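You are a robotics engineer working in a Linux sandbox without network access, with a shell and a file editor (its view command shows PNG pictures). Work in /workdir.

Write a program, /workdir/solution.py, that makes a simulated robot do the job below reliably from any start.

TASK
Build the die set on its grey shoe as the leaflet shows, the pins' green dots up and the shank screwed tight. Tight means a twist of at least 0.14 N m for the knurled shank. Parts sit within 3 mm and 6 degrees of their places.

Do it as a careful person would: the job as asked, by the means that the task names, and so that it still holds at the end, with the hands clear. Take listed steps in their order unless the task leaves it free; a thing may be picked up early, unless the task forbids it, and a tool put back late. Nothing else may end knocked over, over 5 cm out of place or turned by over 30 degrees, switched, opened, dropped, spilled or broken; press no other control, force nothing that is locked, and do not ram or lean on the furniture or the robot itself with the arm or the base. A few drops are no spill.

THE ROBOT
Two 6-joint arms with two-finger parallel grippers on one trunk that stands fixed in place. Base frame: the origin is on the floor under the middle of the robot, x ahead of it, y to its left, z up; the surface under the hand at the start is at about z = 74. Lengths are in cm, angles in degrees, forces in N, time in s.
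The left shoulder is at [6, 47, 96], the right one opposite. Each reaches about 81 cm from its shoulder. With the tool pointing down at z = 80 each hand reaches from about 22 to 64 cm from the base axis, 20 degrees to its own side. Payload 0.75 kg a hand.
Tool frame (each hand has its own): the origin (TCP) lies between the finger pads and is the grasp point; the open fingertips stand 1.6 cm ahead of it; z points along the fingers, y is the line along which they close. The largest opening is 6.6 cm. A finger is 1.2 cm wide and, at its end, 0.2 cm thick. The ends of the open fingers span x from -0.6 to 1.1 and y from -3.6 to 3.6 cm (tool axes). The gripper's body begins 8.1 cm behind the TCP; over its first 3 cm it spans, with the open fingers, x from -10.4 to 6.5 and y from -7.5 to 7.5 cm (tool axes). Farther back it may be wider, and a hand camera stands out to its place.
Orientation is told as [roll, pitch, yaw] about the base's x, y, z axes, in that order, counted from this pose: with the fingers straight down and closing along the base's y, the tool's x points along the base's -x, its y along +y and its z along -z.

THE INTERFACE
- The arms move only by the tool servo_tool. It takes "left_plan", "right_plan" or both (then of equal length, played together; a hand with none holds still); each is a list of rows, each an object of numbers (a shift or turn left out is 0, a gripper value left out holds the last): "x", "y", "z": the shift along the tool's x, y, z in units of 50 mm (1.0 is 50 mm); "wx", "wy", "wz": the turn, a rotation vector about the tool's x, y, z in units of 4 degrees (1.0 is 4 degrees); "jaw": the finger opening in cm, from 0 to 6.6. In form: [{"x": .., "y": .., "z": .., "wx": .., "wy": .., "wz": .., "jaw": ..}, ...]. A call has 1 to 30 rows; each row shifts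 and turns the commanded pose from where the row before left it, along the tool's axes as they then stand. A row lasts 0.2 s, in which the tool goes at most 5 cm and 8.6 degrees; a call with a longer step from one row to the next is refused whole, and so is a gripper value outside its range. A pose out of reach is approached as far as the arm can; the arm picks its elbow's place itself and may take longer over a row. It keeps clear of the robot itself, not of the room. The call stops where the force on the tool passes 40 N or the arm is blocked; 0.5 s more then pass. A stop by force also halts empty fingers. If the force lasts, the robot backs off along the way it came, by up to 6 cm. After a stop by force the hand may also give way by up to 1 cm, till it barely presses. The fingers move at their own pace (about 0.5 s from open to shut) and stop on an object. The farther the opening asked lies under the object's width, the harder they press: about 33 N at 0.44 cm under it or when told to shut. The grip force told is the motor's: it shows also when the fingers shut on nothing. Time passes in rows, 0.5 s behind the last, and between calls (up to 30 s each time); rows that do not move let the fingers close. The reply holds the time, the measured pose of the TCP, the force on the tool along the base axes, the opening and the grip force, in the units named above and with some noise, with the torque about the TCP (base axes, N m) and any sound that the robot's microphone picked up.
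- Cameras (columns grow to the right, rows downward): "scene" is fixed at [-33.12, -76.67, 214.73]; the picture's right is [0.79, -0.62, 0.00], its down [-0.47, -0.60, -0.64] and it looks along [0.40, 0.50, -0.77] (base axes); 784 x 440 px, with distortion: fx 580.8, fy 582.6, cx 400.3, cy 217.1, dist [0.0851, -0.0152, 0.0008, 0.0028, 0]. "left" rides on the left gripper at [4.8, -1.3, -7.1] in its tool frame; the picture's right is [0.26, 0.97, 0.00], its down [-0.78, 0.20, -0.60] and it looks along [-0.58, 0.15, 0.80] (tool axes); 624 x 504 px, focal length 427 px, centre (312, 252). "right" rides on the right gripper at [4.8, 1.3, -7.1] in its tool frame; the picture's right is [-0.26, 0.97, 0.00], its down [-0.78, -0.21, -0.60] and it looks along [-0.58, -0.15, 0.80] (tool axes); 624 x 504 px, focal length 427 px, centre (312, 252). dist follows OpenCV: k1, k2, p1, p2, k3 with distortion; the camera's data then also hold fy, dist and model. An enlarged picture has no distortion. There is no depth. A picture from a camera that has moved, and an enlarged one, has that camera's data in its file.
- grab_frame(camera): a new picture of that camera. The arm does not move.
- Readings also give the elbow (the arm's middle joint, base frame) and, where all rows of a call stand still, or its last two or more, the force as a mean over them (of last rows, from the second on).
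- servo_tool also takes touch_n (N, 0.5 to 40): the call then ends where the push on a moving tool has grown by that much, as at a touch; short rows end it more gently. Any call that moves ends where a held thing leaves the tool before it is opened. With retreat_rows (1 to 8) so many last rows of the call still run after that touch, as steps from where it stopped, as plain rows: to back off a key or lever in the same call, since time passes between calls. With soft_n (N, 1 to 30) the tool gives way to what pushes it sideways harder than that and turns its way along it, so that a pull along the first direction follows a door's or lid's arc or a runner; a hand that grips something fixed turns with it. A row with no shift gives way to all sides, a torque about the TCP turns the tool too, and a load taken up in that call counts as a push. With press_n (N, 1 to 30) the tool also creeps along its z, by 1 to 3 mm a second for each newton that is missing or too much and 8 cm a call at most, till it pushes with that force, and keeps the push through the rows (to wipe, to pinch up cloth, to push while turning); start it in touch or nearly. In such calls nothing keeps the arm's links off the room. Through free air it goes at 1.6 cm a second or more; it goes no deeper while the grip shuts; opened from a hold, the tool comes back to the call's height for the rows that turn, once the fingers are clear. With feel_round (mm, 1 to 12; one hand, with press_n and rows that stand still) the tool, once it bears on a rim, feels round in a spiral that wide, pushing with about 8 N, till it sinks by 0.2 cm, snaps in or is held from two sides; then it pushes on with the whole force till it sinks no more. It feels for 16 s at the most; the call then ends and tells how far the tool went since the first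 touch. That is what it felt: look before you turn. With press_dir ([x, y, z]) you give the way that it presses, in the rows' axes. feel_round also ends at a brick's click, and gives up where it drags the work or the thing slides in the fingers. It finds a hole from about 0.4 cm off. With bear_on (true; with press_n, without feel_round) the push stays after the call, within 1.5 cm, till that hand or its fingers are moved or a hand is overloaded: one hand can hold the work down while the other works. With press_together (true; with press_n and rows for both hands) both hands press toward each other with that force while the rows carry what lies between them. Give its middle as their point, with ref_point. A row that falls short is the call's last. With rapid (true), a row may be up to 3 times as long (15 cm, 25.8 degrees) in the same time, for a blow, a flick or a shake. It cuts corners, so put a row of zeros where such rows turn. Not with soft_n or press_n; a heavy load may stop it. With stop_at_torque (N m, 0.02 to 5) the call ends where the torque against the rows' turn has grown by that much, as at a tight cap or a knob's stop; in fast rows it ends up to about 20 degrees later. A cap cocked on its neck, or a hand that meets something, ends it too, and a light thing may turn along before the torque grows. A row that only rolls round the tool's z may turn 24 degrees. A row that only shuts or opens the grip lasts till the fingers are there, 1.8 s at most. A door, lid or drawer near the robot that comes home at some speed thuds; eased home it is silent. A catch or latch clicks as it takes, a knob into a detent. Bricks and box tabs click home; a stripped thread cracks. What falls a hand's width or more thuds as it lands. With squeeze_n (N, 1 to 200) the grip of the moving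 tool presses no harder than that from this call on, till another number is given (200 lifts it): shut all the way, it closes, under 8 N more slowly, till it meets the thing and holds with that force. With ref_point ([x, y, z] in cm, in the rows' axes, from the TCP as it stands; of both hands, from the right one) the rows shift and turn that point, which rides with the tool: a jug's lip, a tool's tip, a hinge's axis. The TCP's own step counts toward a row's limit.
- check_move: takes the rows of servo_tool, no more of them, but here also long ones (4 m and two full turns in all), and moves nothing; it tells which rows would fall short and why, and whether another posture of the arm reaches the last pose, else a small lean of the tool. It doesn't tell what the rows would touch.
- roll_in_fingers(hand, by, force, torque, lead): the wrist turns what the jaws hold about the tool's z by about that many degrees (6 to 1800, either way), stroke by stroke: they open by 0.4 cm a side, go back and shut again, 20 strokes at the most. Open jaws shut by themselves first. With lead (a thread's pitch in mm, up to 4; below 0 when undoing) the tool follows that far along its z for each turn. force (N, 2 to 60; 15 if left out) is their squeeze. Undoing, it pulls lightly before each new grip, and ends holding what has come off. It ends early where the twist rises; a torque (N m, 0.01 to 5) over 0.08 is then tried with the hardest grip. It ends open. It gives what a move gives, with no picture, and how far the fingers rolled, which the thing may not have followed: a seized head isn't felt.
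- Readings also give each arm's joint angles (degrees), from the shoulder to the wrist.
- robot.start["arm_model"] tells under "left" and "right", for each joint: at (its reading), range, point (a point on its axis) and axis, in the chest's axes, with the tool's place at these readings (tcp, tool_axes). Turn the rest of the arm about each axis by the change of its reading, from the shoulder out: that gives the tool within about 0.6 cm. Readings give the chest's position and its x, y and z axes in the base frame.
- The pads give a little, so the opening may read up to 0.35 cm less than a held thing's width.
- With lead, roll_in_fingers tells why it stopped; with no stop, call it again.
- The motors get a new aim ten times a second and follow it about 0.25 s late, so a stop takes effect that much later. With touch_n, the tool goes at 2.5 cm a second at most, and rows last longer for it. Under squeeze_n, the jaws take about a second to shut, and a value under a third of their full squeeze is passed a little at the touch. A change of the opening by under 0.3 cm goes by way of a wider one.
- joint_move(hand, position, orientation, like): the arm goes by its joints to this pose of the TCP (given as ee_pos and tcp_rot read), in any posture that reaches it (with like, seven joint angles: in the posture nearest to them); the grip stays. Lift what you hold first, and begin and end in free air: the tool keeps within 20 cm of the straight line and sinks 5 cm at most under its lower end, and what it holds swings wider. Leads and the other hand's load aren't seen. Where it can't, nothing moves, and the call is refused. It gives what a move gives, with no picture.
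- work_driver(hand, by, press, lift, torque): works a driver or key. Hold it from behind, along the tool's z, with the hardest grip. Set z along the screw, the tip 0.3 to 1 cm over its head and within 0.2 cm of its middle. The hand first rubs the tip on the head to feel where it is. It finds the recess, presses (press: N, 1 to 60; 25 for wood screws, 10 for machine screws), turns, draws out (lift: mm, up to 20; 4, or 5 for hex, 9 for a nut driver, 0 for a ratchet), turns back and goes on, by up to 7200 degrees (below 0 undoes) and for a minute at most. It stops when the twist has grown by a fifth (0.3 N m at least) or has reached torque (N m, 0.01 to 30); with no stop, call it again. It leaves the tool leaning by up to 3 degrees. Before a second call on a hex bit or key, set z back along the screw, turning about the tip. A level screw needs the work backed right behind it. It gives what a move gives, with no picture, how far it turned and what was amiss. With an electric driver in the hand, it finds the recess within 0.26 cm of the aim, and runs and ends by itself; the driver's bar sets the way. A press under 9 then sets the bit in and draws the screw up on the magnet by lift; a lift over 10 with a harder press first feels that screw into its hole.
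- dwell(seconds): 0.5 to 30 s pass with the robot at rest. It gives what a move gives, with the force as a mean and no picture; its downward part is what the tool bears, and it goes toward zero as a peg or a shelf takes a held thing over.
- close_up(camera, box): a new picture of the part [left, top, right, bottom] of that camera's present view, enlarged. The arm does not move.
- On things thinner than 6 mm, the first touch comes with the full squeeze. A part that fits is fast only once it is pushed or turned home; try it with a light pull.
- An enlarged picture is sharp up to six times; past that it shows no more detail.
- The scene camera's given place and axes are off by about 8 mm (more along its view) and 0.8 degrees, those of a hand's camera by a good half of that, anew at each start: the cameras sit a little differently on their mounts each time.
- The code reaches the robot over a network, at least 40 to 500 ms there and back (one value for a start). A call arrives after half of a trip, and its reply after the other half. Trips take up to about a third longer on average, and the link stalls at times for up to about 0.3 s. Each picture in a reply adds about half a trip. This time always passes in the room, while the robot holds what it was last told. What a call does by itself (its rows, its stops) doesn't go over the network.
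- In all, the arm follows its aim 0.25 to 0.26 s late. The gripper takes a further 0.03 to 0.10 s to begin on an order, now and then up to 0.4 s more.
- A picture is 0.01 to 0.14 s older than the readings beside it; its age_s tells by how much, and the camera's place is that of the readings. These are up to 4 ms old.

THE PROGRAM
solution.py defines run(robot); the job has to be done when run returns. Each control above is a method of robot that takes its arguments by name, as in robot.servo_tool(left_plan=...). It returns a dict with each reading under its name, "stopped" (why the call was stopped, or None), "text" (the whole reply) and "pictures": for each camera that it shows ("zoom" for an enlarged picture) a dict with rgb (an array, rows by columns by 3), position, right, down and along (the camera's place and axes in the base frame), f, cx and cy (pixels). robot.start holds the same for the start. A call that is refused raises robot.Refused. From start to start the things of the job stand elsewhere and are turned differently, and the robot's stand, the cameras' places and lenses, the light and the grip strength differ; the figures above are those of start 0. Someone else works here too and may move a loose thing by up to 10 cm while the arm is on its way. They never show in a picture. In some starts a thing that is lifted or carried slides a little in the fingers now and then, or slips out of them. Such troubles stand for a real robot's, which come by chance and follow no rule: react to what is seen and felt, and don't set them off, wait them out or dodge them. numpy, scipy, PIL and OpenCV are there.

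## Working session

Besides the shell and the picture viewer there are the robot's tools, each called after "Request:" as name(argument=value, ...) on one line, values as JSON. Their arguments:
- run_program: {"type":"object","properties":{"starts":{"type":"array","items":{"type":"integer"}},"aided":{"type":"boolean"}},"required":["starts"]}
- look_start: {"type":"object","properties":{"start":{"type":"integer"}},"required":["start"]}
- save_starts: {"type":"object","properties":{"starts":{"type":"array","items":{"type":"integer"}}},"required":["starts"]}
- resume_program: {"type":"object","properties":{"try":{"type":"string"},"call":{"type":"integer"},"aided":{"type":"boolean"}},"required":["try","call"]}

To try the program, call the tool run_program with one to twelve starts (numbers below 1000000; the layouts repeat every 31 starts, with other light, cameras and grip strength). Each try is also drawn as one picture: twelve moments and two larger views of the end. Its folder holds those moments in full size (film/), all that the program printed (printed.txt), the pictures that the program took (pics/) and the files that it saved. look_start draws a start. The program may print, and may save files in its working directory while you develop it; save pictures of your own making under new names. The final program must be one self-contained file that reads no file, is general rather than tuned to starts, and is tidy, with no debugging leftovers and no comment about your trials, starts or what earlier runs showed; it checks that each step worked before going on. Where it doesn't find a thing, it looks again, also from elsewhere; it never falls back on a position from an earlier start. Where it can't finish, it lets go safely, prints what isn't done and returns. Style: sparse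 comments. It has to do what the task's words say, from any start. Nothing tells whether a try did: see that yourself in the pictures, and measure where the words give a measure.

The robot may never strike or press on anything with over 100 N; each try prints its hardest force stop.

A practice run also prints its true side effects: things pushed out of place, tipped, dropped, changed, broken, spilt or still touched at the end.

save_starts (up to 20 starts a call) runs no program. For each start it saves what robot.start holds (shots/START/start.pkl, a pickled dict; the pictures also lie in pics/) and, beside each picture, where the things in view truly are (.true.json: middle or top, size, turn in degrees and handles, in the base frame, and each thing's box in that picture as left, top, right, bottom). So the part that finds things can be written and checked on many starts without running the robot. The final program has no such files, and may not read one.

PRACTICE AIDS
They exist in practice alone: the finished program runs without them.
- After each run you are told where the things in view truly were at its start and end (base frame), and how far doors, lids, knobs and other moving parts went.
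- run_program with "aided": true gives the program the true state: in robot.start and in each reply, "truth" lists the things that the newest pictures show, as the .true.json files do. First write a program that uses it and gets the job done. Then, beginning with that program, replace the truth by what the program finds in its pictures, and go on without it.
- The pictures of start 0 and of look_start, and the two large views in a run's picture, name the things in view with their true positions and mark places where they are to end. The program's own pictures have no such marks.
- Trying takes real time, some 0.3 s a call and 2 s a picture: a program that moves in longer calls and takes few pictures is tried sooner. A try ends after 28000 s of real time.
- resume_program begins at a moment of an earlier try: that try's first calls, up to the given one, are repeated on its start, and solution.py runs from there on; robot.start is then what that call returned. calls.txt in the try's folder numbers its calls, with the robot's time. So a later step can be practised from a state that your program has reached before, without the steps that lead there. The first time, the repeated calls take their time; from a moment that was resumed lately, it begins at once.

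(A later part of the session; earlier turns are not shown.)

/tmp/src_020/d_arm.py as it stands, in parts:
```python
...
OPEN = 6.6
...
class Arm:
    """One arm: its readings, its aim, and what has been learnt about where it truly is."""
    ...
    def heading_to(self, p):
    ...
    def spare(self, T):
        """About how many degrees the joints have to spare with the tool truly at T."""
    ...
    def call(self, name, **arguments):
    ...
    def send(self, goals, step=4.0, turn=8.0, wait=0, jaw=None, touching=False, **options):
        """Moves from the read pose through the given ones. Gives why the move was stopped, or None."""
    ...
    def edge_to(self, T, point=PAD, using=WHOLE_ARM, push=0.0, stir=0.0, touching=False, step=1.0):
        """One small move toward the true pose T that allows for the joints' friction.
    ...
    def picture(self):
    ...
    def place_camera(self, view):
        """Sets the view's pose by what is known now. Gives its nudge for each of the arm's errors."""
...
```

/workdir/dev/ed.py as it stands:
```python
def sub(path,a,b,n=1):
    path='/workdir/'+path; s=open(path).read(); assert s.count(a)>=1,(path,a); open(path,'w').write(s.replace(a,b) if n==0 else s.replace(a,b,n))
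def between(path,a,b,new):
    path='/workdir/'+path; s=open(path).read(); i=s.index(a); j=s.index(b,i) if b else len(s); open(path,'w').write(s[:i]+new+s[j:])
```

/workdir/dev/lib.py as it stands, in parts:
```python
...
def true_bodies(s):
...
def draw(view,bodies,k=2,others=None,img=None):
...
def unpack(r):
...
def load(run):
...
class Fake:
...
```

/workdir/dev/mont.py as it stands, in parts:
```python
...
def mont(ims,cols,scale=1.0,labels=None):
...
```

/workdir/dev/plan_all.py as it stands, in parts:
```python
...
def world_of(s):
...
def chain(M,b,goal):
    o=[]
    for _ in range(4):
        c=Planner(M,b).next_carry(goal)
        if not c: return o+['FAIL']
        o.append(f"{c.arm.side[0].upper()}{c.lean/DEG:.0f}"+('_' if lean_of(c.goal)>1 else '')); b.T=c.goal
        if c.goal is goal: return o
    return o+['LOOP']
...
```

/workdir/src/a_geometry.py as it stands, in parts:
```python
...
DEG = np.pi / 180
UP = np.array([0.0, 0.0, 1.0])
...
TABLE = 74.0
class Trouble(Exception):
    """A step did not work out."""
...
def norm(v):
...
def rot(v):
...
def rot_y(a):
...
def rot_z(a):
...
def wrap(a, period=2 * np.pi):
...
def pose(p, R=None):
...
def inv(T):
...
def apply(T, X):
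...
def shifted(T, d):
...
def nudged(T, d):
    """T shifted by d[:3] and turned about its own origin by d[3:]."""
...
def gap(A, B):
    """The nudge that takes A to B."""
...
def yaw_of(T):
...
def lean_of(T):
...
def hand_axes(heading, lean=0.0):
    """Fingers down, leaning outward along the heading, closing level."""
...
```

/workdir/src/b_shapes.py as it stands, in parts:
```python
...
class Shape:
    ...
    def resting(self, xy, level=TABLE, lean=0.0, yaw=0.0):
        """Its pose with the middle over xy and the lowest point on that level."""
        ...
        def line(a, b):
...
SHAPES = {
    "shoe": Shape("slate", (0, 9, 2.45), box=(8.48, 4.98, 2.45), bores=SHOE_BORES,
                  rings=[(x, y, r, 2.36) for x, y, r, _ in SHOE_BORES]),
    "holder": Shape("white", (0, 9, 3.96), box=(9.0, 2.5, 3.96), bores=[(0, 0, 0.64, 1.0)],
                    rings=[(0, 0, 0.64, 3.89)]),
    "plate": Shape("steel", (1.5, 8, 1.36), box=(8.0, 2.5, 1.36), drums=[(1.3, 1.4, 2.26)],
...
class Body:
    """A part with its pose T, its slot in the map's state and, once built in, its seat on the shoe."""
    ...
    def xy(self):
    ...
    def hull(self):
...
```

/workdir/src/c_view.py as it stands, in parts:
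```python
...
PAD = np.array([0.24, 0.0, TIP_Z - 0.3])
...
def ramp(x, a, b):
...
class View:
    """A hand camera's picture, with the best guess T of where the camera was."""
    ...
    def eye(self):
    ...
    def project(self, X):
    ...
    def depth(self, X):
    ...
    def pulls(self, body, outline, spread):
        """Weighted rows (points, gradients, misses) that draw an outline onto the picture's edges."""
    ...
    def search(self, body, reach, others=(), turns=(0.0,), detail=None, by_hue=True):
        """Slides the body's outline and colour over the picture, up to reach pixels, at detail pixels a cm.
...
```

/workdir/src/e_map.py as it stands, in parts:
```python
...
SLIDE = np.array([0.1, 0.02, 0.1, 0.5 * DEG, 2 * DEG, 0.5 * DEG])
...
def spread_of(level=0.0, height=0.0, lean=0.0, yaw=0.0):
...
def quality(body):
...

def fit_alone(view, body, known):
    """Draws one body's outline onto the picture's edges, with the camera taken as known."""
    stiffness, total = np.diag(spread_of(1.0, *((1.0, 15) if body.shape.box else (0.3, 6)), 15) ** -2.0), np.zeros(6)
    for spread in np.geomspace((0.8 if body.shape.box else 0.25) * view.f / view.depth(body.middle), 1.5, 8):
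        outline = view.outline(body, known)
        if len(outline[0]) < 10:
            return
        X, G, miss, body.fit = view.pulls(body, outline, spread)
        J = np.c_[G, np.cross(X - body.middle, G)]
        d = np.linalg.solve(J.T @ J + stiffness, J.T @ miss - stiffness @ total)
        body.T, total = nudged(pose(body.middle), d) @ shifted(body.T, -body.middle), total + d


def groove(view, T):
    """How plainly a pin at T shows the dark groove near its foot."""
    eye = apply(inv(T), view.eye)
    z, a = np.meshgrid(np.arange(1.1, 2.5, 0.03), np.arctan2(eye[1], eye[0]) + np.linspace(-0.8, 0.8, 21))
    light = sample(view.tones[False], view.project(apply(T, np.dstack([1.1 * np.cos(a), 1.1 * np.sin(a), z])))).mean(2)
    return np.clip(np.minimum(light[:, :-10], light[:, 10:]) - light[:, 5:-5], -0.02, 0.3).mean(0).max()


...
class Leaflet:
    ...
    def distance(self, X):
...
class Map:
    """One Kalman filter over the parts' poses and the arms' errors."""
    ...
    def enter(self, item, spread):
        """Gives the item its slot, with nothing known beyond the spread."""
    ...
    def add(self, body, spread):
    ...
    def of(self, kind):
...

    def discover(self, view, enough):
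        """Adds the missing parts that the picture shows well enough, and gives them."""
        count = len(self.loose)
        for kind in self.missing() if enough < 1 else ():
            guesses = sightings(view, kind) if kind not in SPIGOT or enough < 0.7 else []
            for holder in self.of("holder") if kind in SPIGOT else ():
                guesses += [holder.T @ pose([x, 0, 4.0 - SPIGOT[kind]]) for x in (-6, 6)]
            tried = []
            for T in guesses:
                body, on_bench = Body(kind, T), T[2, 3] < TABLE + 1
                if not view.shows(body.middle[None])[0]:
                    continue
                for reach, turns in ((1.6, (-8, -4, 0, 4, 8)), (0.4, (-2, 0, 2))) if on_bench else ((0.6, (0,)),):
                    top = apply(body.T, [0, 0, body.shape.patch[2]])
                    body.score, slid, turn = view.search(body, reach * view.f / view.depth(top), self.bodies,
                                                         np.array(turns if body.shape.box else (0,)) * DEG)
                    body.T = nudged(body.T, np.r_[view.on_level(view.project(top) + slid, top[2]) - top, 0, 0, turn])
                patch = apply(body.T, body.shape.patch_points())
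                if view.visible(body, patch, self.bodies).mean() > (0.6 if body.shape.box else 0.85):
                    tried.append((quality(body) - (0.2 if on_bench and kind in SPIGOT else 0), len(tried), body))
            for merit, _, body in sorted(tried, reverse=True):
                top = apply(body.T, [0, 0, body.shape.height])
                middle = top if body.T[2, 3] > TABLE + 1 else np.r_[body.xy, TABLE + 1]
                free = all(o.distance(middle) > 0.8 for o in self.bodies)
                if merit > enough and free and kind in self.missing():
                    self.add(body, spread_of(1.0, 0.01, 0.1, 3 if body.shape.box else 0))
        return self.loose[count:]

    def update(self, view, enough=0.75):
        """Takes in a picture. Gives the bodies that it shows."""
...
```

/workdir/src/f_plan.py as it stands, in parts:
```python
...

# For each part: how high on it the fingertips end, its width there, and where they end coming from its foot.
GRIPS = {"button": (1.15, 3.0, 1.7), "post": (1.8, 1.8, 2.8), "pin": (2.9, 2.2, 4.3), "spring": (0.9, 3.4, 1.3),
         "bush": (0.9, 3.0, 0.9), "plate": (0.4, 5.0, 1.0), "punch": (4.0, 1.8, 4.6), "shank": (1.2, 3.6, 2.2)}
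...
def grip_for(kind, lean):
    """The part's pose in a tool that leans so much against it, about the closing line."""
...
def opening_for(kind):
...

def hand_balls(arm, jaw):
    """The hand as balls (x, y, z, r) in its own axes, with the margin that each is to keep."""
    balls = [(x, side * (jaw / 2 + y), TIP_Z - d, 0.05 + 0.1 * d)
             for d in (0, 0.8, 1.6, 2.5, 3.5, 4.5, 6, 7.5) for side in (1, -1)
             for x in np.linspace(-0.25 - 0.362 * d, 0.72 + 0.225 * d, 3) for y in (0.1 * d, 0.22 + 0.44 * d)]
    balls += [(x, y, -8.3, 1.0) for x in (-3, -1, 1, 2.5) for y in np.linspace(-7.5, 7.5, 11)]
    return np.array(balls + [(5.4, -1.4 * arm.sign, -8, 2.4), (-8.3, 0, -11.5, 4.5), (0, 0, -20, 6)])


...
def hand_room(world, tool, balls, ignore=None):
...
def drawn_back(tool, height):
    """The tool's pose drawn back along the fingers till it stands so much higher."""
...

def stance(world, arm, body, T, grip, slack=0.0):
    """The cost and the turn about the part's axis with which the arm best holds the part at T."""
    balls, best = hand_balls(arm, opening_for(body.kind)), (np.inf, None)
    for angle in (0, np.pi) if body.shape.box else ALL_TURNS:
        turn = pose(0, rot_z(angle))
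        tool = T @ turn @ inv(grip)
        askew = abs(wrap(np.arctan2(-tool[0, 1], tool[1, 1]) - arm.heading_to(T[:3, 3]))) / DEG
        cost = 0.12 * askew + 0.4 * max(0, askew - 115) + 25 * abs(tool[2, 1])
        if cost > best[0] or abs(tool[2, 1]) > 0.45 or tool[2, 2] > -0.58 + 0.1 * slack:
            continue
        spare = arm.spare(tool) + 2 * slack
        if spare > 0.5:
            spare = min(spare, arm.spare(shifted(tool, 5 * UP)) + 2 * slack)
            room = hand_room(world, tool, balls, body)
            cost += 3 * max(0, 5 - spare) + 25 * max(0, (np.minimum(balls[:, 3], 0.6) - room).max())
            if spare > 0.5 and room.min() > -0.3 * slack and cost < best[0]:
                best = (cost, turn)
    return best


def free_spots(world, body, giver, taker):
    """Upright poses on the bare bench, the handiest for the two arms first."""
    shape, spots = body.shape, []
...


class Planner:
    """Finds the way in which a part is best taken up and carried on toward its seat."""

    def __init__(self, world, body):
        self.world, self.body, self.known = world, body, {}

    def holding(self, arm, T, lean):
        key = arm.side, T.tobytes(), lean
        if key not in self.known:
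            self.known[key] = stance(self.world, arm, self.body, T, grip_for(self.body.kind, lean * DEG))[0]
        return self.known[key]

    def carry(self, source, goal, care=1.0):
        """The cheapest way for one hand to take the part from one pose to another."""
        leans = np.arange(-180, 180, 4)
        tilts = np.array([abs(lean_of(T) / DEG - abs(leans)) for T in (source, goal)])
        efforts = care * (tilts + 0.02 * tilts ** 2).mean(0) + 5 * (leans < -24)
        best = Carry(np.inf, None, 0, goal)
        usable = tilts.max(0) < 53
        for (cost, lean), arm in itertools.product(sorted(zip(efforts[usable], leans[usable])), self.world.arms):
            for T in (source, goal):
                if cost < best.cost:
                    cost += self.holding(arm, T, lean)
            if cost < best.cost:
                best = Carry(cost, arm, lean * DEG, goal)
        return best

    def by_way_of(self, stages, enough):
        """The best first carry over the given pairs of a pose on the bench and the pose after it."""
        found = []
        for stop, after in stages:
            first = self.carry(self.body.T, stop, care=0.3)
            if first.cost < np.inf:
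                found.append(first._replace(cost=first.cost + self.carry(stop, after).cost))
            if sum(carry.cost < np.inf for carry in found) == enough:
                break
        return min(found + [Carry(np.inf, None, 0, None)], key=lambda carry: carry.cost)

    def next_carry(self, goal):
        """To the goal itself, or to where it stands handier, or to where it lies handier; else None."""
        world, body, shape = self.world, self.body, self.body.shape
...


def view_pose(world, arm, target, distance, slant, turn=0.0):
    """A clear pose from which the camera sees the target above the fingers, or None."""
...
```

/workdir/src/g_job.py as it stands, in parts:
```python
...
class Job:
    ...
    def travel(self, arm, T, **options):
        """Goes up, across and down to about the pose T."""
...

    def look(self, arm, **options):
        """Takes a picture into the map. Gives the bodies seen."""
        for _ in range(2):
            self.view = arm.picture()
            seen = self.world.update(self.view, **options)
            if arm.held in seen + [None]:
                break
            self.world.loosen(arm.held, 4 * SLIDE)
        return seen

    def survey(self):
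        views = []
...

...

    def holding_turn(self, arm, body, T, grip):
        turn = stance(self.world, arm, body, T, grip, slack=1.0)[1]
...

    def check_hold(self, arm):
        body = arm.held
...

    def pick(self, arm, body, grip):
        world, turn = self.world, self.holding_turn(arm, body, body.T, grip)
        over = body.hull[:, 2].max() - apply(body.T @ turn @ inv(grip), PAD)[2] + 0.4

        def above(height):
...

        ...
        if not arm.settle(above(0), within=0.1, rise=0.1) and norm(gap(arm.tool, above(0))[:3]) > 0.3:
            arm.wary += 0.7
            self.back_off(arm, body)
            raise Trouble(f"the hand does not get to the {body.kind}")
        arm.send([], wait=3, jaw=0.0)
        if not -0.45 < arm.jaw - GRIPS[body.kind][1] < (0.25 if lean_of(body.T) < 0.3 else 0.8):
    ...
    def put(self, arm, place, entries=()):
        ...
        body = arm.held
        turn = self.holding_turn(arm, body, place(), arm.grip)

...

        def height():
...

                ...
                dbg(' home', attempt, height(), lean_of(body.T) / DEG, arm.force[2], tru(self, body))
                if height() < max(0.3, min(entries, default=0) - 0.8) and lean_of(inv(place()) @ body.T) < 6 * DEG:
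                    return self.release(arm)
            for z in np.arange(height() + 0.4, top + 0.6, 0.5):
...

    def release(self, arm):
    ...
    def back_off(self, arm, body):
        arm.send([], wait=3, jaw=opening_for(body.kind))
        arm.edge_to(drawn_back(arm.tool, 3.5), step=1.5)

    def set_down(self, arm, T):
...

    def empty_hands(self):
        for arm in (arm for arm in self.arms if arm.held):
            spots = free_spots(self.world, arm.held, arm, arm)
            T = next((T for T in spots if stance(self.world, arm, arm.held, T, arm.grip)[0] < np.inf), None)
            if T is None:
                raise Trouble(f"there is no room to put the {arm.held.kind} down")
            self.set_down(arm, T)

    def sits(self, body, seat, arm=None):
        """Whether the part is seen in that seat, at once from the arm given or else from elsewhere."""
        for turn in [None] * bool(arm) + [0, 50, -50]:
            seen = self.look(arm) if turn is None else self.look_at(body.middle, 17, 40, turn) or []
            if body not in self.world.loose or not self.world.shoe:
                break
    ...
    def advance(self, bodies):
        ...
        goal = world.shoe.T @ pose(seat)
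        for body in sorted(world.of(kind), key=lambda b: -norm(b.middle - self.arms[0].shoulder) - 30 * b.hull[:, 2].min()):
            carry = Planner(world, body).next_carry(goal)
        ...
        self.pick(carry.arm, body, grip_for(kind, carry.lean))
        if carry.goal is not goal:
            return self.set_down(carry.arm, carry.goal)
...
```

View /workdir/v/a.png

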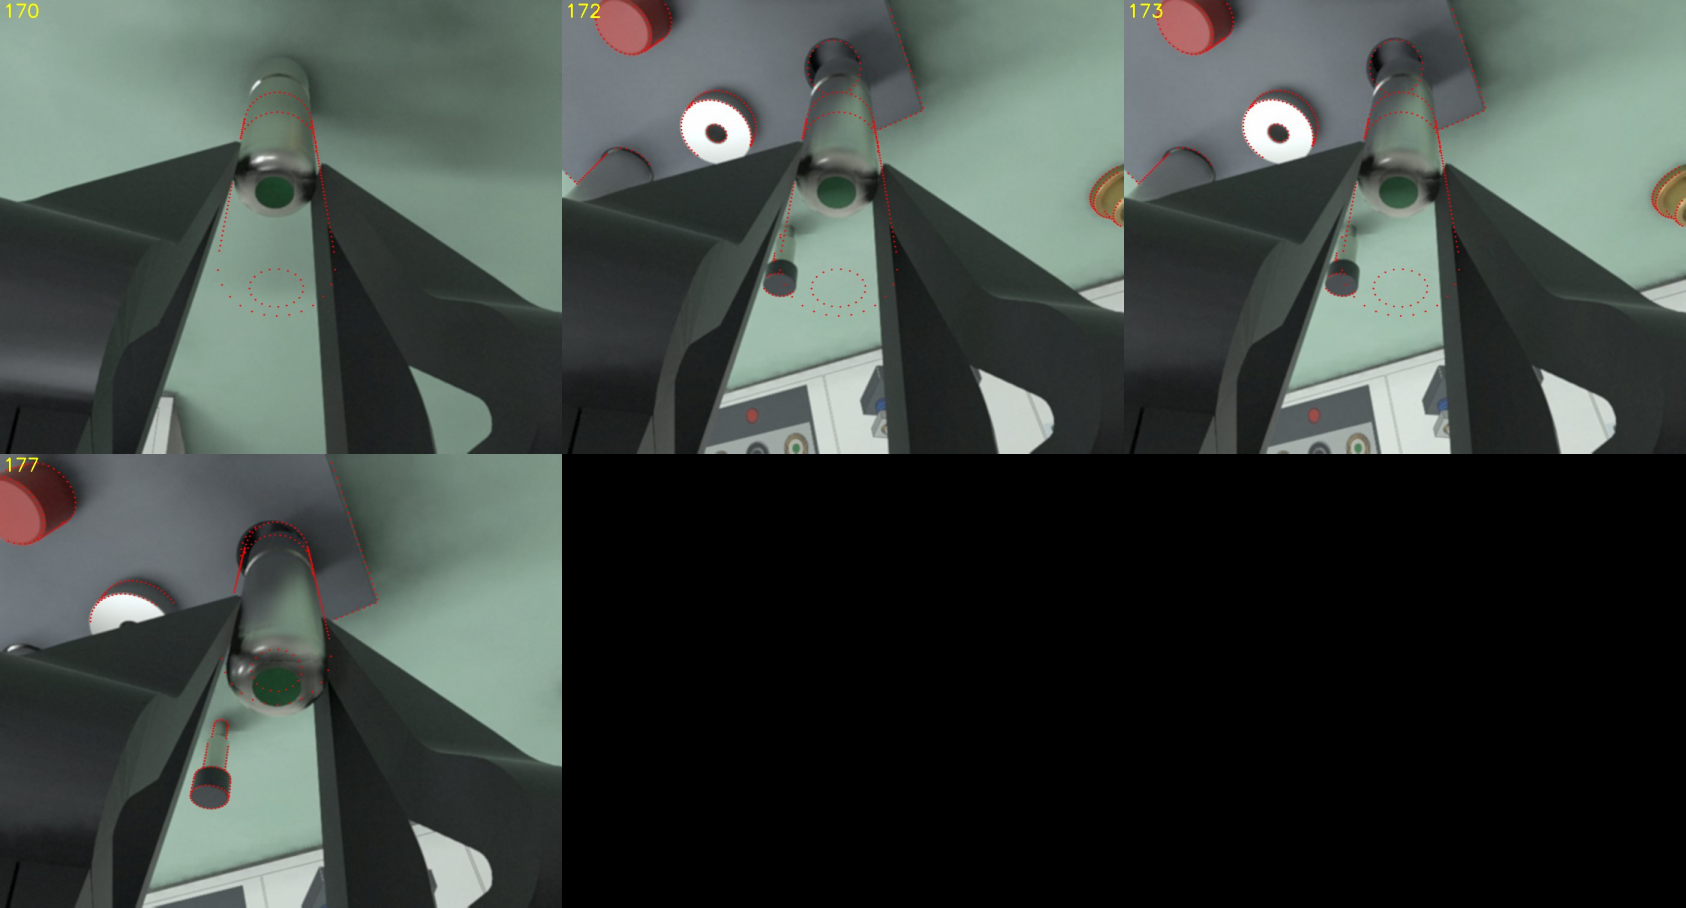

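```bash
cd /workdir
cat > /tmp/t.py <<'E'
import sys; sys.path.insert(0,'/workdir/dev')
from plan_all import *
for s,kind in ((10,'plate'),(24,'plate'),(26,'shank')):
    M=world_of(s); b=M.of(kind)[0]; print(s,kind,b.xy,yaw_of(b.T)/DEG,[round(norm(b.xy-a.shoulder[:2]),1) for a in M.arms],'leaflet',None if M.leaflet.T is None else (M.leaflet.T[:2,3],M.leaflet.distance(b.hull).min()),[(o.kind,round(o.distance(b.hull).min(),1)) for o in M.loose if o is not b and o.distance(b.hull).min()<8])
print(M.arms[0].links)
a=M.arms[0]
for lean in (0,10,20,30,40,50,60):
    r=[d for d in np.arange(20,90,.5) if a.spare(pose([6+d*.8,47-d*.6,77],hand_axes(a.heading_to([6+d*.8,47-d*.6]),lean*DEG)))>0.5]; print(lean,min(r),max(r))
D=[]
for s in range(31):
    for b in true_bodies(s):
        if b.kind in GRIPS: D.append((round(min(norm(b.xy-[6,47]),norm(b.xy-[6,-47])),1),s,b.kind,b.xy.round()))
print(sorted(D,key=lambda d:-d[0])[:12])
E
python3 /tmp/t.py
```

```text
10 plate [55.  -7.5] 110.0 [np.float64(73.3), np.float64(62.9)] leaflet (array([60.622, 24.572]), np.float64(5.882487501193132)) [('shank', np.float64(6.1)), ('shoe', np.float64(7.2))]
24 plate [24.3 20.2] -103.0 [np.float64(32.5), np.float64(69.6)] leaflet (array([64.605, 15.486]), np.float64(32.02496936576406)) [('shoe', np.float64(6.6))]
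26 shank [53.9  7. ] -11.0 [np.float64(62.4), np.float64(72.2)] leaflet (array([64.501, 11.457]), np.float64(7.890386880687913)) [('spring', np.float64(6.6)), ('bush', np.float64(6.6)), ('shoe', np.float64(2.1))]
[30.582 29.998 19.972]
0 23.0 59.5
10 25.0 63.0
20 32.0 66.5
30 46.0 69.0
40 58.0 71.5
50 67.5 73.0Traceback (most recent call last):
  File "/tmp/t.py", line 8, in <module>
    r=[d for d in np.arange(20,90,.5) if a.spare(pose([6+d*.8,47-d*.6,77],hand_axes(a.heading_to([6+d*.8,47-d*.6]),lean*DEG)))>0.5]; print(lean,min(r),max(r))
                                                                                                                                                ~~~^^^
ValueError: min() iterable argument is empty
```

```bash
cd /workdir/dev; cat > /tmp/e.py <<'E'
from ed import *
between('src/f_plan.py','# For each part','def hand_balls','''# Where a part can be held, the proper way first: how high on it the fingertips end, its width there,
# and where they end when they come from its foot.
GRIPS = {"button": [(1.15, 3.0, 1.7)], "post": [(1.8, 1.8, 2.8)], "spring": [(0.9, 3.4, 1.3)], "bush": [(0.9, 3.0, 0.9)],
         "pin": [(2.9, 2.2, 4.3), (5.0, 2.2, 6.0), (1.0, 2.2, 2.0)], "plate": [(0.3, 5.0, 1.0), (1.45, 2.6, 2.2)],
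         "punch": [(3.8, 1.8, 4.6)], "shank": [(1.2, 3.6, 2.2), (3.1, 1.95, 4.4)]}
ALL_TURNS = np.arange(0, 360, 10) * DEG
WIDE, NARROW = 1.6, 0.8
Hold = collections.namedtuple("Hold", "grip width makeshift")
Carry = collections.namedtuple("Carry", "cost arm hold goal")


def hold_for(kind, lean=0.0, rank=0, yaw=0.0):
    """The hold of a tool that leans so much against the part, about the closing line."""
    (top, width, foot), R = GRIPS[kind][rank], hand_axes(yaw, lean)
    half = 0.3 * abs(np.cos(lean)) + 0.48 * abs(np.sin(lean))
    if kind == "bush" and np.cos(lean) < 0.4:
        width = 2 * SHAPES[kind].radius
    return Hold(inv(pose((top + half if np.cos(lean) > -0.1 else foot - half) * UP - R @ PAD, R)), width, rank > 0)


def holds_for(kind):
    shape = SHAPES[kind]
    holds = [hold_for(kind, lean * DEG, rank, yaw * DEG) for rank in range(len(GRIPS[kind]))
             for lean in range(-180, 180, 4) for yaw in (range(0, 180, 15) if shape.box and rank else (0,))]
    for side in (1, -1) if shape.height < OPEN - WIDE and not shape.box else ():
        by_the_ends = pose(PAD, rot([side * np.pi / 2, 0, 0])) @ pose(-shape.height / 2 * UP)
        holds.append(Hold(by_the_ends, shape.height, True))
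    return holds


''')
between('src/f_plan.py','def stance','def free_spots','''def opening_at(world, arm, body, tool, width):
    """How far the fingers can open round the part with the tool there."""
    roomy = hand_room(world, tool, hand_balls(arm, width + WIDE), body).min() > 0
    return min(OPEN, width + (WIDE if roomy else NARROW))


def stance(world, arm, body, T, hold, slack=0.0):
    """The cost and the turn about the part's axis with which the arm best holds the part at T."""
    wide, narrow = (hand_balls(arm, hold.width + more) for more in (WIDE, NARROW))
    best, least = (np.inf, None), abs(lean_of(T) + lean_of(hold.grip) - np.pi)
    for angle in (0, np.pi) if body.shape.box else ALL_TURNS:
        turn = pose(0, rot_z(angle))
        tool = T @ turn @ inv(hold.grip)
        askew = abs(wrap(np.arctan2(-tool[0, 1], tool[1, 1]) - arm.heading_to(T[:3, 3]))) / DEG
        cost = 0.12 * askew + 0.4 * max(0, askew - 115) + 25 * (abs(tool[2, 1]) + np.pi - lean_of(tool) - least)
        if cost > best[0] or abs(tool[2, 1]) > 0.45 or tool[2, 2] > -0.58 + 0.1 * slack:
            continue
        spare = arm.spare(tool) + 2 * slack
        if spare > 0.5:
            spare = min(spare, arm.spare(shifted(tool, 5 * UP)) + 2 * slack)
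            room = hand_room(world, tool, wide, body)
            cost += 3 * max(0, 5 - spare) + 25 * max(0, (np.minimum(wide[:, 3], 0.6) - room).max())
            if spare > 0.5 and cost < best[0] and hand_room(world, tool, narrow, body).min() > -0.3 * slack:
                best = (cost, turn)
    return best


''')
between('src/f_plan.py','class Planner','def view_pose','''class Planner:
    """Finds the way in which a part is best taken up and carried on toward its seat."""

    def __init__(self, world, body, slack=0.0):
        self.world, self.body, self.slack, self.known = world, body, slack, {}
        self.holds = holds_for(body.kind)

    def holding(self, arm, T, index):
        key = arm.side, T.tobytes(), index
        if key not in self.known:
            self.known[key] = stance(self.world, arm, self.body, T, self.holds[index], self.slack)[0]
        return self.known[key]

    def carry(self, source, goal, rough=False):
        """The cheapest way for one hand to take the part from one pose to another."""
        grips, makeshift = np.array([h.grip for h in self.holds]), np.array([h.makeshift for h in self.holds])
        tilts = np.array([abs(lean_of(T) - np.arccos(-grips[:, 2, 2])) / DEG for T in (source, goal)])
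        efforts = (0.3 if rough else 1) * (tilts + 0.02 * tilts ** 2).mean(0) + 5 * (grips[:, 0, 2] > 0.42) + 30 * makeshift
        best = Carry(np.inf, None, None, goal)
        usable = np.flatnonzero((tilts.max(0) < 53) & (rough | ~makeshift))
        for index, arm in itertools.product(usable[np.argsort(efforts[usable])], self.world.arms):
            cost = efforts[index]
            for T in (source, goal):
                if cost < best.cost:
                    cost += self.holding(arm, T, index)
            if cost < best.cost:
                best = Carry(cost, arm, self.holds[index], goal)
        return best

    def by_way_of(self, stages, enough):
        """The best first carry over the given pairs of a pose on the bench and the pose after it."""
        found = []
        for stop, after in stages:
            first = self.carry(self.body.T, stop, rough=True)
            if first.cost < np.inf:
                found.append(first._replace(cost=first.cost + self.carry(stop, after).cost))
            if sum(carry.cost < np.inf for carry in found) == enough:
                break
        return min(found + [Carry(np.inf, None, None, None)], key=lambda carry: carry.cost)

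    def next_carry(self, goal):
        """To the goal itself, or to where it stands handier, or to where it lies handier; else None."""
        world, body, shape = self.world, self.body, self.body.shape
        best, detour = self.carry(body.T, goal), 45 if body.kind in ("post", "punch") else 22
        giver = self.carry(body.T, body.T, rough=True).arm if best.cost > detour + 8 else None
        if giver:
            spots = free_spots(world, body, giver, world.arms[0])[:60:2]
            relay = self.by_way_of([(spot, goal) for spot in spots], 5)
            if relay.cost + detour < best.cost:
                best = relay
        if giver and best.cost == np.inf:
            spots = free_spots(world, body, giver, giver)[:18:3]
            best = self.by_way_of([(spot, spot) for spot in spots], 3)
            if best.cost == np.inf and not shape.box:
                best = self.by_way_of([(shape.resting(spot[:2, 3], TABLE, shape.lying * DEG, yaw), spot)
                                       for spot in spots for yaw in ALL_TURNS[::3]], 8)
        return best if best.cost < np.inf else None


''')
sub('dev/plan_all.py',"{c.lean/DEG:.0f}\"","{np.arctan2(-c.hold.grip[0,2],-c.hold.grip[2,2])/DEG+.01:.0f}\"+'m'*c.hold.makeshift")
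E
python3 /tmp/e.py 2>&1 || PYTHONPATH=$PYTHONPATH:. python3 /tmp/e.py; cd ..; python3 - <<'E'
import sys; sys.path.insert(0,'/workdir/dev')
from lib import *
print(hold_for('pin',-30*DEG).grip[0,2], hold_for('pin',30*DEG).grip[0,2])
E
(python3 dev/plan_all.py 0 > /tmp/p0.txt 2>&1 &); python3 dev/plan_all.py 1 > /tmp/p1.txt 2>&1; sleep 20; sort -n /tmp/p0.txt /tmp/p1.txt
```

```text
Traceback (most recent call last):
  File "/tmp/e.py", line 1, in <module>
    from ed import *
ModuleNotFoundError: No module named 'ed'
0.49999999999999994 -0.49999999999999994
 1 po:R28 pi:L16 sp:L48>L4 pl:R8>L0 pu:R0>L0 8
 3 bu:L16 po:R0>L0 pi:R24>L12 pi:L28>L0 sp:L12 bu:L12 pl:R4>L4 pu:R0>L4 sh:R0>L4 11
 5 po:L28 pi:L12 pl:R24>L0 sh:R0>L0 3
 7 po:R16 pl:R24 pu:R20 3
 9 bu:R0>L0 po:R28 ? pl:R4>L0 pu:L12 sh:L16 6
11 po:L20 pl:R24>L0 3
13 bu:R0>L0 po:R20 pi:R16 sp:L16 pl:R16>L0 sh:L-4 4
15 po:L20 pi:L16 pl:R32>L0 7
17 po:R16 bu:L-4 ? pl:R24 pu:R20 sh:R0>L0 5
19 bu:L16 po:R28 sp:L16 pl:R0>L0 pu:R0>L0 5
21 pl:R32 pu:R28 sh:R0>L0 5
23 po:R28 pi:L32>L4 pl:R0>L0 sh:R0>L0 6
25 po:L16 pi:L12 pl:R0>L12 pu:R32>L0 5
27 bu:L16 po:R28 pl:R4>L0 sh:R0>L0 5
29 po:L12 ? pl:L28 sh:R0>L0 6
```

```bash
cd /workdir; grep -n "^def \|^class " src/f_plan.py; sort -n /tmp/p0.txt; grep -n "grip_for\|opening_for\|GRIPS\[" src/*.py | cut -c1-140
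```

```text
14:def hold_for(kind, lean=0.0, rank=0, yaw=0.0):
23:def holds_for(kind):
33:def hand_balls(arm, jaw):
42:def room_for(world, X, ignore):
48:def hand_room(world, tool, balls, ignore=None):
52:def drawn_back(tool, height):
57:def route(world, arm, goal):
81:def opening_at(world, arm, body, tool, width):
87:def stance(world, arm, body, T, hold, slack=0.0):
108:def free_spots(world, body, giver, taker):
122:class Planner:
181:def view_pose(world, arm, target, distance, slant, turn=0.0):
 0 po:R28 pl:R0>L0 pu:R8>L0 sh:R0>L0 6
 2 po:R20 pi:L16 sp:L16 pl:R12>L0 sh:R0>L0 4
 4 bu:R0>L0 po:R28 pi:L20 sp:L16 pl:R8>L0 pu:R0>L0 7
 6 po:R20 pl:R16>L0 3
 8 po:L24 pl:R16>L0 pu:R0>L0 sh:R4>L0 6
10 po:L16 pl:R20m>L0 pu:R0>L0 sh:L12 6
12 po:L24 sp:L16 pl:R16>L0 sh:L16 4
14 bu:L16 po:R0>L0 pi:L24 sp:L12 bu:L12 pl:R0>L4 pu:R12>L4 sh:R16>L4 12
16 po:L16 bu:L-4 pu:L12 sh:R4>L0 4
18 po:R0>L0 pl:R8>L0 sh:R0>L0 5
20 po:L24 pl:R4>L0 sh:L12 3
22 bu:L16 po:R28 pi:L20 pi:L12 pl:R0>L0 18
24 po:R0>L0 sp:R0>L0 pl:L-8m>L0 sh:R20>L0 7
26 bu:R0>L0 po:R28 sp:R20>L4 pl:R0>L0 pu:L28 sh:L16m>L0 8
28 bu:L12 po:R28 pi:L16 pl:R12>L0 pu:L12 4
30 bu:L16 po:R0>L0 bu:L-8 pu:R0>L0 4
src/f_plan.py:16:    (top, width, foot), R = GRIPS[kind][rank], hand_axes(yaw, lean)
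src/f_plan.py:25:    holds = [hold_for(kind, lean * DEG, rank, yaw * DEG) for rank in range(len(GRIPS[kind]))
src/g_job.py:168:        self.travel(arm, above(over + 5), jaw=opening_for(body.kind))
src/g_job.py:180:        if not -0.45 < arm.jaw - GRIPS[body.kind][1] < (0.25 if lean_of(body.T) < 0.3 else 0.8):
src/g_job.py:254:        arm.send([], wait=3, jaw=opening_for(body.kind))
src/g_job.py:301:        self.pick(carry.arm, body, grip_for(kind, carry.lean))
src/g_job.py:330:        grip = grip_for("shank", 0)
src/g_job.py:337:        self.travel(arm, around(0, 8), jaw=opening_for("shank"))
src/g_job.py:351:            if abs(arm.jaw - GRIPS["shank"][1]) > 0.3:
src/g_job.py:364:            arm.send([], wait=3, jaw=opening_for("shank"))
```

```bash
cd /workdir/dev; python3 - <<'E'
from ed import *
G='src/g_job.py'
between(G,'    def look(self','    def survey','''    def look(self, arm, **options):
        """Takes a picture into the map. Gives the bodies seen."""
        self.view = arm.picture()
        slid = self.world.follow_slide(self.view) if arm.held else np.zeros(6)
        seen = self.world.update(self.view, **options)
        if norm(slid[:3]) > 1.0 or norm(slid[3:]) > 10 * DEG:
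            raise Trouble(f"the {arm.held.kind} has slid in the fingers")
        return seen

''')
between(G,'    def holding_turn','    def check_hold','''    def holding_turn(self, arm, body, T, hold):
        turn = stance(self.world, arm, body, T, hold, slack=1.5)[1]
        if turn is None:
            raise Trouble(f"the {body.kind} cannot be held there")
        return turn

''')
sub(G,'''    def pick(self, arm, body, grip):
        world, turn = self.world, self.holding_turn(arm, body, body.T, grip)''','''    def pick(self, arm, body, hold):
        world, grip, turn = self.world, hold.grip, self.holding_turn(arm, body, body.T, hold)''')
sub(G,"self.travel(arm, above(over + 5), jaw=opening_for(body.kind))","self.travel(arm, above(over + 5), jaw=opening_at(world, arm, body, above(0), hold.width))")
sub(G,'''            arm.wary += 0.7
            self.back_off(arm, body)''','''            arm.wary += 0.7
            self.back_off(arm, body, hold.width)''')
sub(G,'''        if not -0.45 < arm.jaw - GRIPS[body.kind][1] < (0.25 if lean_of(body.T) < 0.3 else 0.8):
            self.back_off(arm, body)''','''        if not -0.45 - 0.4 * (lean_of(body.T) > 0.3) < arm.jaw - hold.width < 0.25 + 0.5 * (lean_of(body.T) > 0.3):
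            self.back_off(arm, body, hold.width)''')
sub(G,"turn = self.holding_turn(arm, body, place(), arm.grip)","turn = self.holding_turn(arm, body, place(), Hold(arm.grip, arm.jaw, False))")
sub(G,'''                if height() < max(0.3, min(entries, default=0) - 0.8) and lean_of(inv(place()) @ body.T) < 6 * DEG:
                    return self.release(arm)''','''                home = height() < max(0.3, min(entries, default=0) - 0.8) and lean_of(inv(place()) @ body.T) < 6 * DEG
                if home or attempt and not entries:
                    return self.release(arm)''')
between(G,'''        self.back_off(arm, body)

    def back_off''','''        arm.edge_to(drawn_back(arm.tool, 3.5)''','''        self.back_off(arm, body, arm.jaw)

    def back_off(self, arm, body, width):
        arm.send([], wait=3, jaw=opening_at(self.world, arm, body, arm.tool, width))
''')
between(G,'    def empty_hands','    def sits','''    def empty_hands(self):
        """Sets a held part down close by: upright if it can be, or else as it hangs."""
        for arm in (arm for arm in self.arms if arm.held):
            body, hold = arm.held, Hold(arm.grip, arm.jaw, False)
            body.T = arm.tool @ arm.grip
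            spots = sorted(free_spots(self.world, body, arm, arm)[:150], key=lambda T: norm(T[:2, 3] - body.xy))
            spots += [shifted(body.T, [*(T[:2, 3] - body.xy), TABLE - body.hull[:, 2].min()]) for T in spots]
            T = next((T for T in spots if stance(self.world, arm, body, T, hold)[0] < 40), None)
            if T is None:
                raise Trouble(f"there is no room to put the {body.kind} down")
            self.set_down(arm, T)

''')
between(G,'''        for body in sorted(world.of(kind), key=lambda b: -norm''','''        if carry.goal is not goal''','''        bodies = sorted(world.of(kind), key=lambda b: -norm(b.middle - self.arms[0].shoulder) - 30 * b.hull[:, 2].min())
        for slack, body in itertools.product((0.0, 1.0), bodies):
            carry = Planner(world, body, slack).next_carry(goal)
            if carry:
                break
        else:
            raise Trouble(f"no hand can take the {kind}")
        dbg('=====', kind, carry.arm.side, round(np.arctan2(-carry.hold.grip[0, 2], -carry.hold.grip[2, 2]) / DEG), 'm' * carry.hold.makeshift, slack, body.xy, round(lean_of(body.T) / DEG), '->', carry.goal[:3, 3], round(lean_of(carry.goal) / DEG), round(carry.cost))
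        self.pick(carry.arm, body, carry.hold)
''')
sub(G,'''        grip = grip_for("shank", 0)
''','''        grip, width, _ = hold_for("shank")
''')
sub(G,'opening_for("shank")','width + WIDE',0)
sub(G,'GRIPS["shank"][1]','width')
M='src/e_map.py'
between(M,'def fit_alone','def groove','''def fit_alone(view, body, known, stiffness, pivot):
    """Draws one body's outline onto the picture's edges, with the camera taken as known."""
    total = np.zeros(6)
    for spread in np.geomspace((0.8 if body.shape.box else 0.25) * view.f / max(15.0, view.depth(body.middle)), 1.5, 8):
        outline = view.outline(body, known)
        if len(outline[0]) < 10:
            return
        X, G, miss, body.fit = view.pulls(body, outline, spread)
        J = np.c_[G, np.cross(X - pivot, G)]
        d = np.linalg.solve(J.T @ J + stiffness, J.T @ miss - stiffness @ total)
        body.T, total = nudged(pose(pivot), d) @ shifted(body.T, -pivot), total + d


''')
sub(M,"        fit_alone(view, body, known)\n","        fit_alone(view, body, known, np.diag(spread_of(1.0, *((1.0, 15) if shape.box else (0.3, 6)), 15) ** -2.0), body.middle)\n")
sub(M,'''    def discover(self''','''    def follow_slide(self, view):
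        """Looks for the held part wherever it may have slid or swung to between the pads. Gives how far that is."""
        arm, body = view.arm, view.arm.held
        arm.place_camera(view)
        pivot, axes = apply(view.tool, PAD), np.kron(np.eye(2), view.tool[:3, :3])
        across = view.project(pivot + axes[:3, 0]) - view.project(pivot)

        def guess(slide, swung):
            trial = Body(body.kind, view.tool @ pose(PAD + slide * UP, rot_y(swung)) @ shifted(arm.grip, -PAD))
            trial.score, slid, _ = view.search(trial, (0.3 + 0.3 * abs(slide)) * norm(across), detail=9)
            trial.T = shifted(trial.T, axes[:3, 0] * (slid @ across) / (across @ across))
            return trial

        def fitted(trial):
            fit_alone(view, trial, (), axes @ np.diag((3 * SLIDE) ** -2.0) @ axes.T, pivot)
            trial.score = view.search(trial, 0)[0] * trial.fit * ramp(trial.distance(pivot), 0.9, 0.5)
            return trial

        same = fitted(Body(body.kind, view.tool @ arm.grip))
        if quality(same) > 0.7:
            return np.zeros(6)
        guesses = itertools.starmap(guess, itertools.product(np.arange(-2.4, min(5, body.shape.span + 1), 0.4),
                                                             np.arange(-36, 37, 12) * DEG))
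        best = max(map(fitted, sorted(guesses, key=quality)[-6:]), key=quality)
        dbg(' slide?', round(quality(same), 2), round(quality(best), 2), gap(inv(view.tool) @ same.T, inv(view.tool) @ best.T) * [1, 1, 1, 57, 57, 57])
        if quality(best) < quality(same) + 0.15:
            return np.zeros(6)
        arm.grip = inv(view.tool) @ best.T
        self.enter(body, 2 * SLIDE)
        return gap(same.T, best.T)

    def discover(self''')
E
cd ..; cat > dev/t_slide.py <<'E'
"""t_slide.py run call...: in-hand search on logged pictures, from the grip of the call given first"""
from lib import *
def dbg(*a): print(*a)
run=sys.argv[1]; D=pickle.load(open(f'runs/{run}/log.pkl','rb')); st=unpack(D['start']); V=D['views']; L=D['log']; ims=[]
for i in map(int,sys.argv[2:]):
    side,T,mount,j,tint,B,_=V[i]; tool=T@inv(mount)
    arm=Arm(Fake(st),side); M=Map([arm]); v=View(unpack(L[i-1][2])['pictures'][side],mount,j,tint); v.T=T; v.arm=arm; arm.place_camera=lambda v:None
    k,X=min(((k,X) for k,X in B if k in GRIPS),key=lambda b:Body(*b).distance(apply(tool,PAD)))
    b=Body(k,X); M.add(b,SLIDE); arm.held=b; arm.grip=inv(tool)@X; t=time.time()
    print(i,k,M.follow_slide(v),round(time.time()-t,1)); b.T=tool@arm.grip; ims.append(draw(v,[b]))
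cv2.imwrite('v/a.png',mont(ims,3,.45))
E
python3 dev/t_slide.py 022_start109 413 416 419 440 454 591; cp v/a.png v/b.png; python3 dev/t_slide.py 022_start102 170 172 177 195 437 439
```

```text
Traceback (most recent call last):
  File "/workdir/dev/t_slide.py", line 10, in <module>
    print(i,k,M.follow_slide(v),round(time.time()-t,1)); b.T=tool@arm.grip; ims.append(draw(v,[b]))
              ~~~~~~~~~~~~~~^^^
  File "/workdir/src/e_map.py", line 373, in follow_slide
    dbg(' slide?', round(quality(same), 2), round(quality(best), 2), gap(inv(view.tool) @ same.T, inv(view.tool) @ best.T) * [1, 1, 1, 57, 57, 57])
    ^^^
NameError: name 'dbg' is not defined
Traceback (most recent call last):
  File "/workdir/dev/t_slide.py", line 10, in <module>
    print(i,k,M.follow_slide(v),round(time.time()-t,1)); b.T=tool@arm.grip; ims.append(draw(v,[b]))
              ~~~~~~~~~~~~~~^^^
  File "/workdir/src/e_map.py", line 373, in follow_slide
    dbg(' slide?', round(quality(same), 2), round(quality(best), 2), gap(inv(view.tool) @ same.T, inv(view.tool) @ best.T) * [1, 1, 1, 57, 57, 57])
    ^^^
NameError: name 'dbg' is not defined
```

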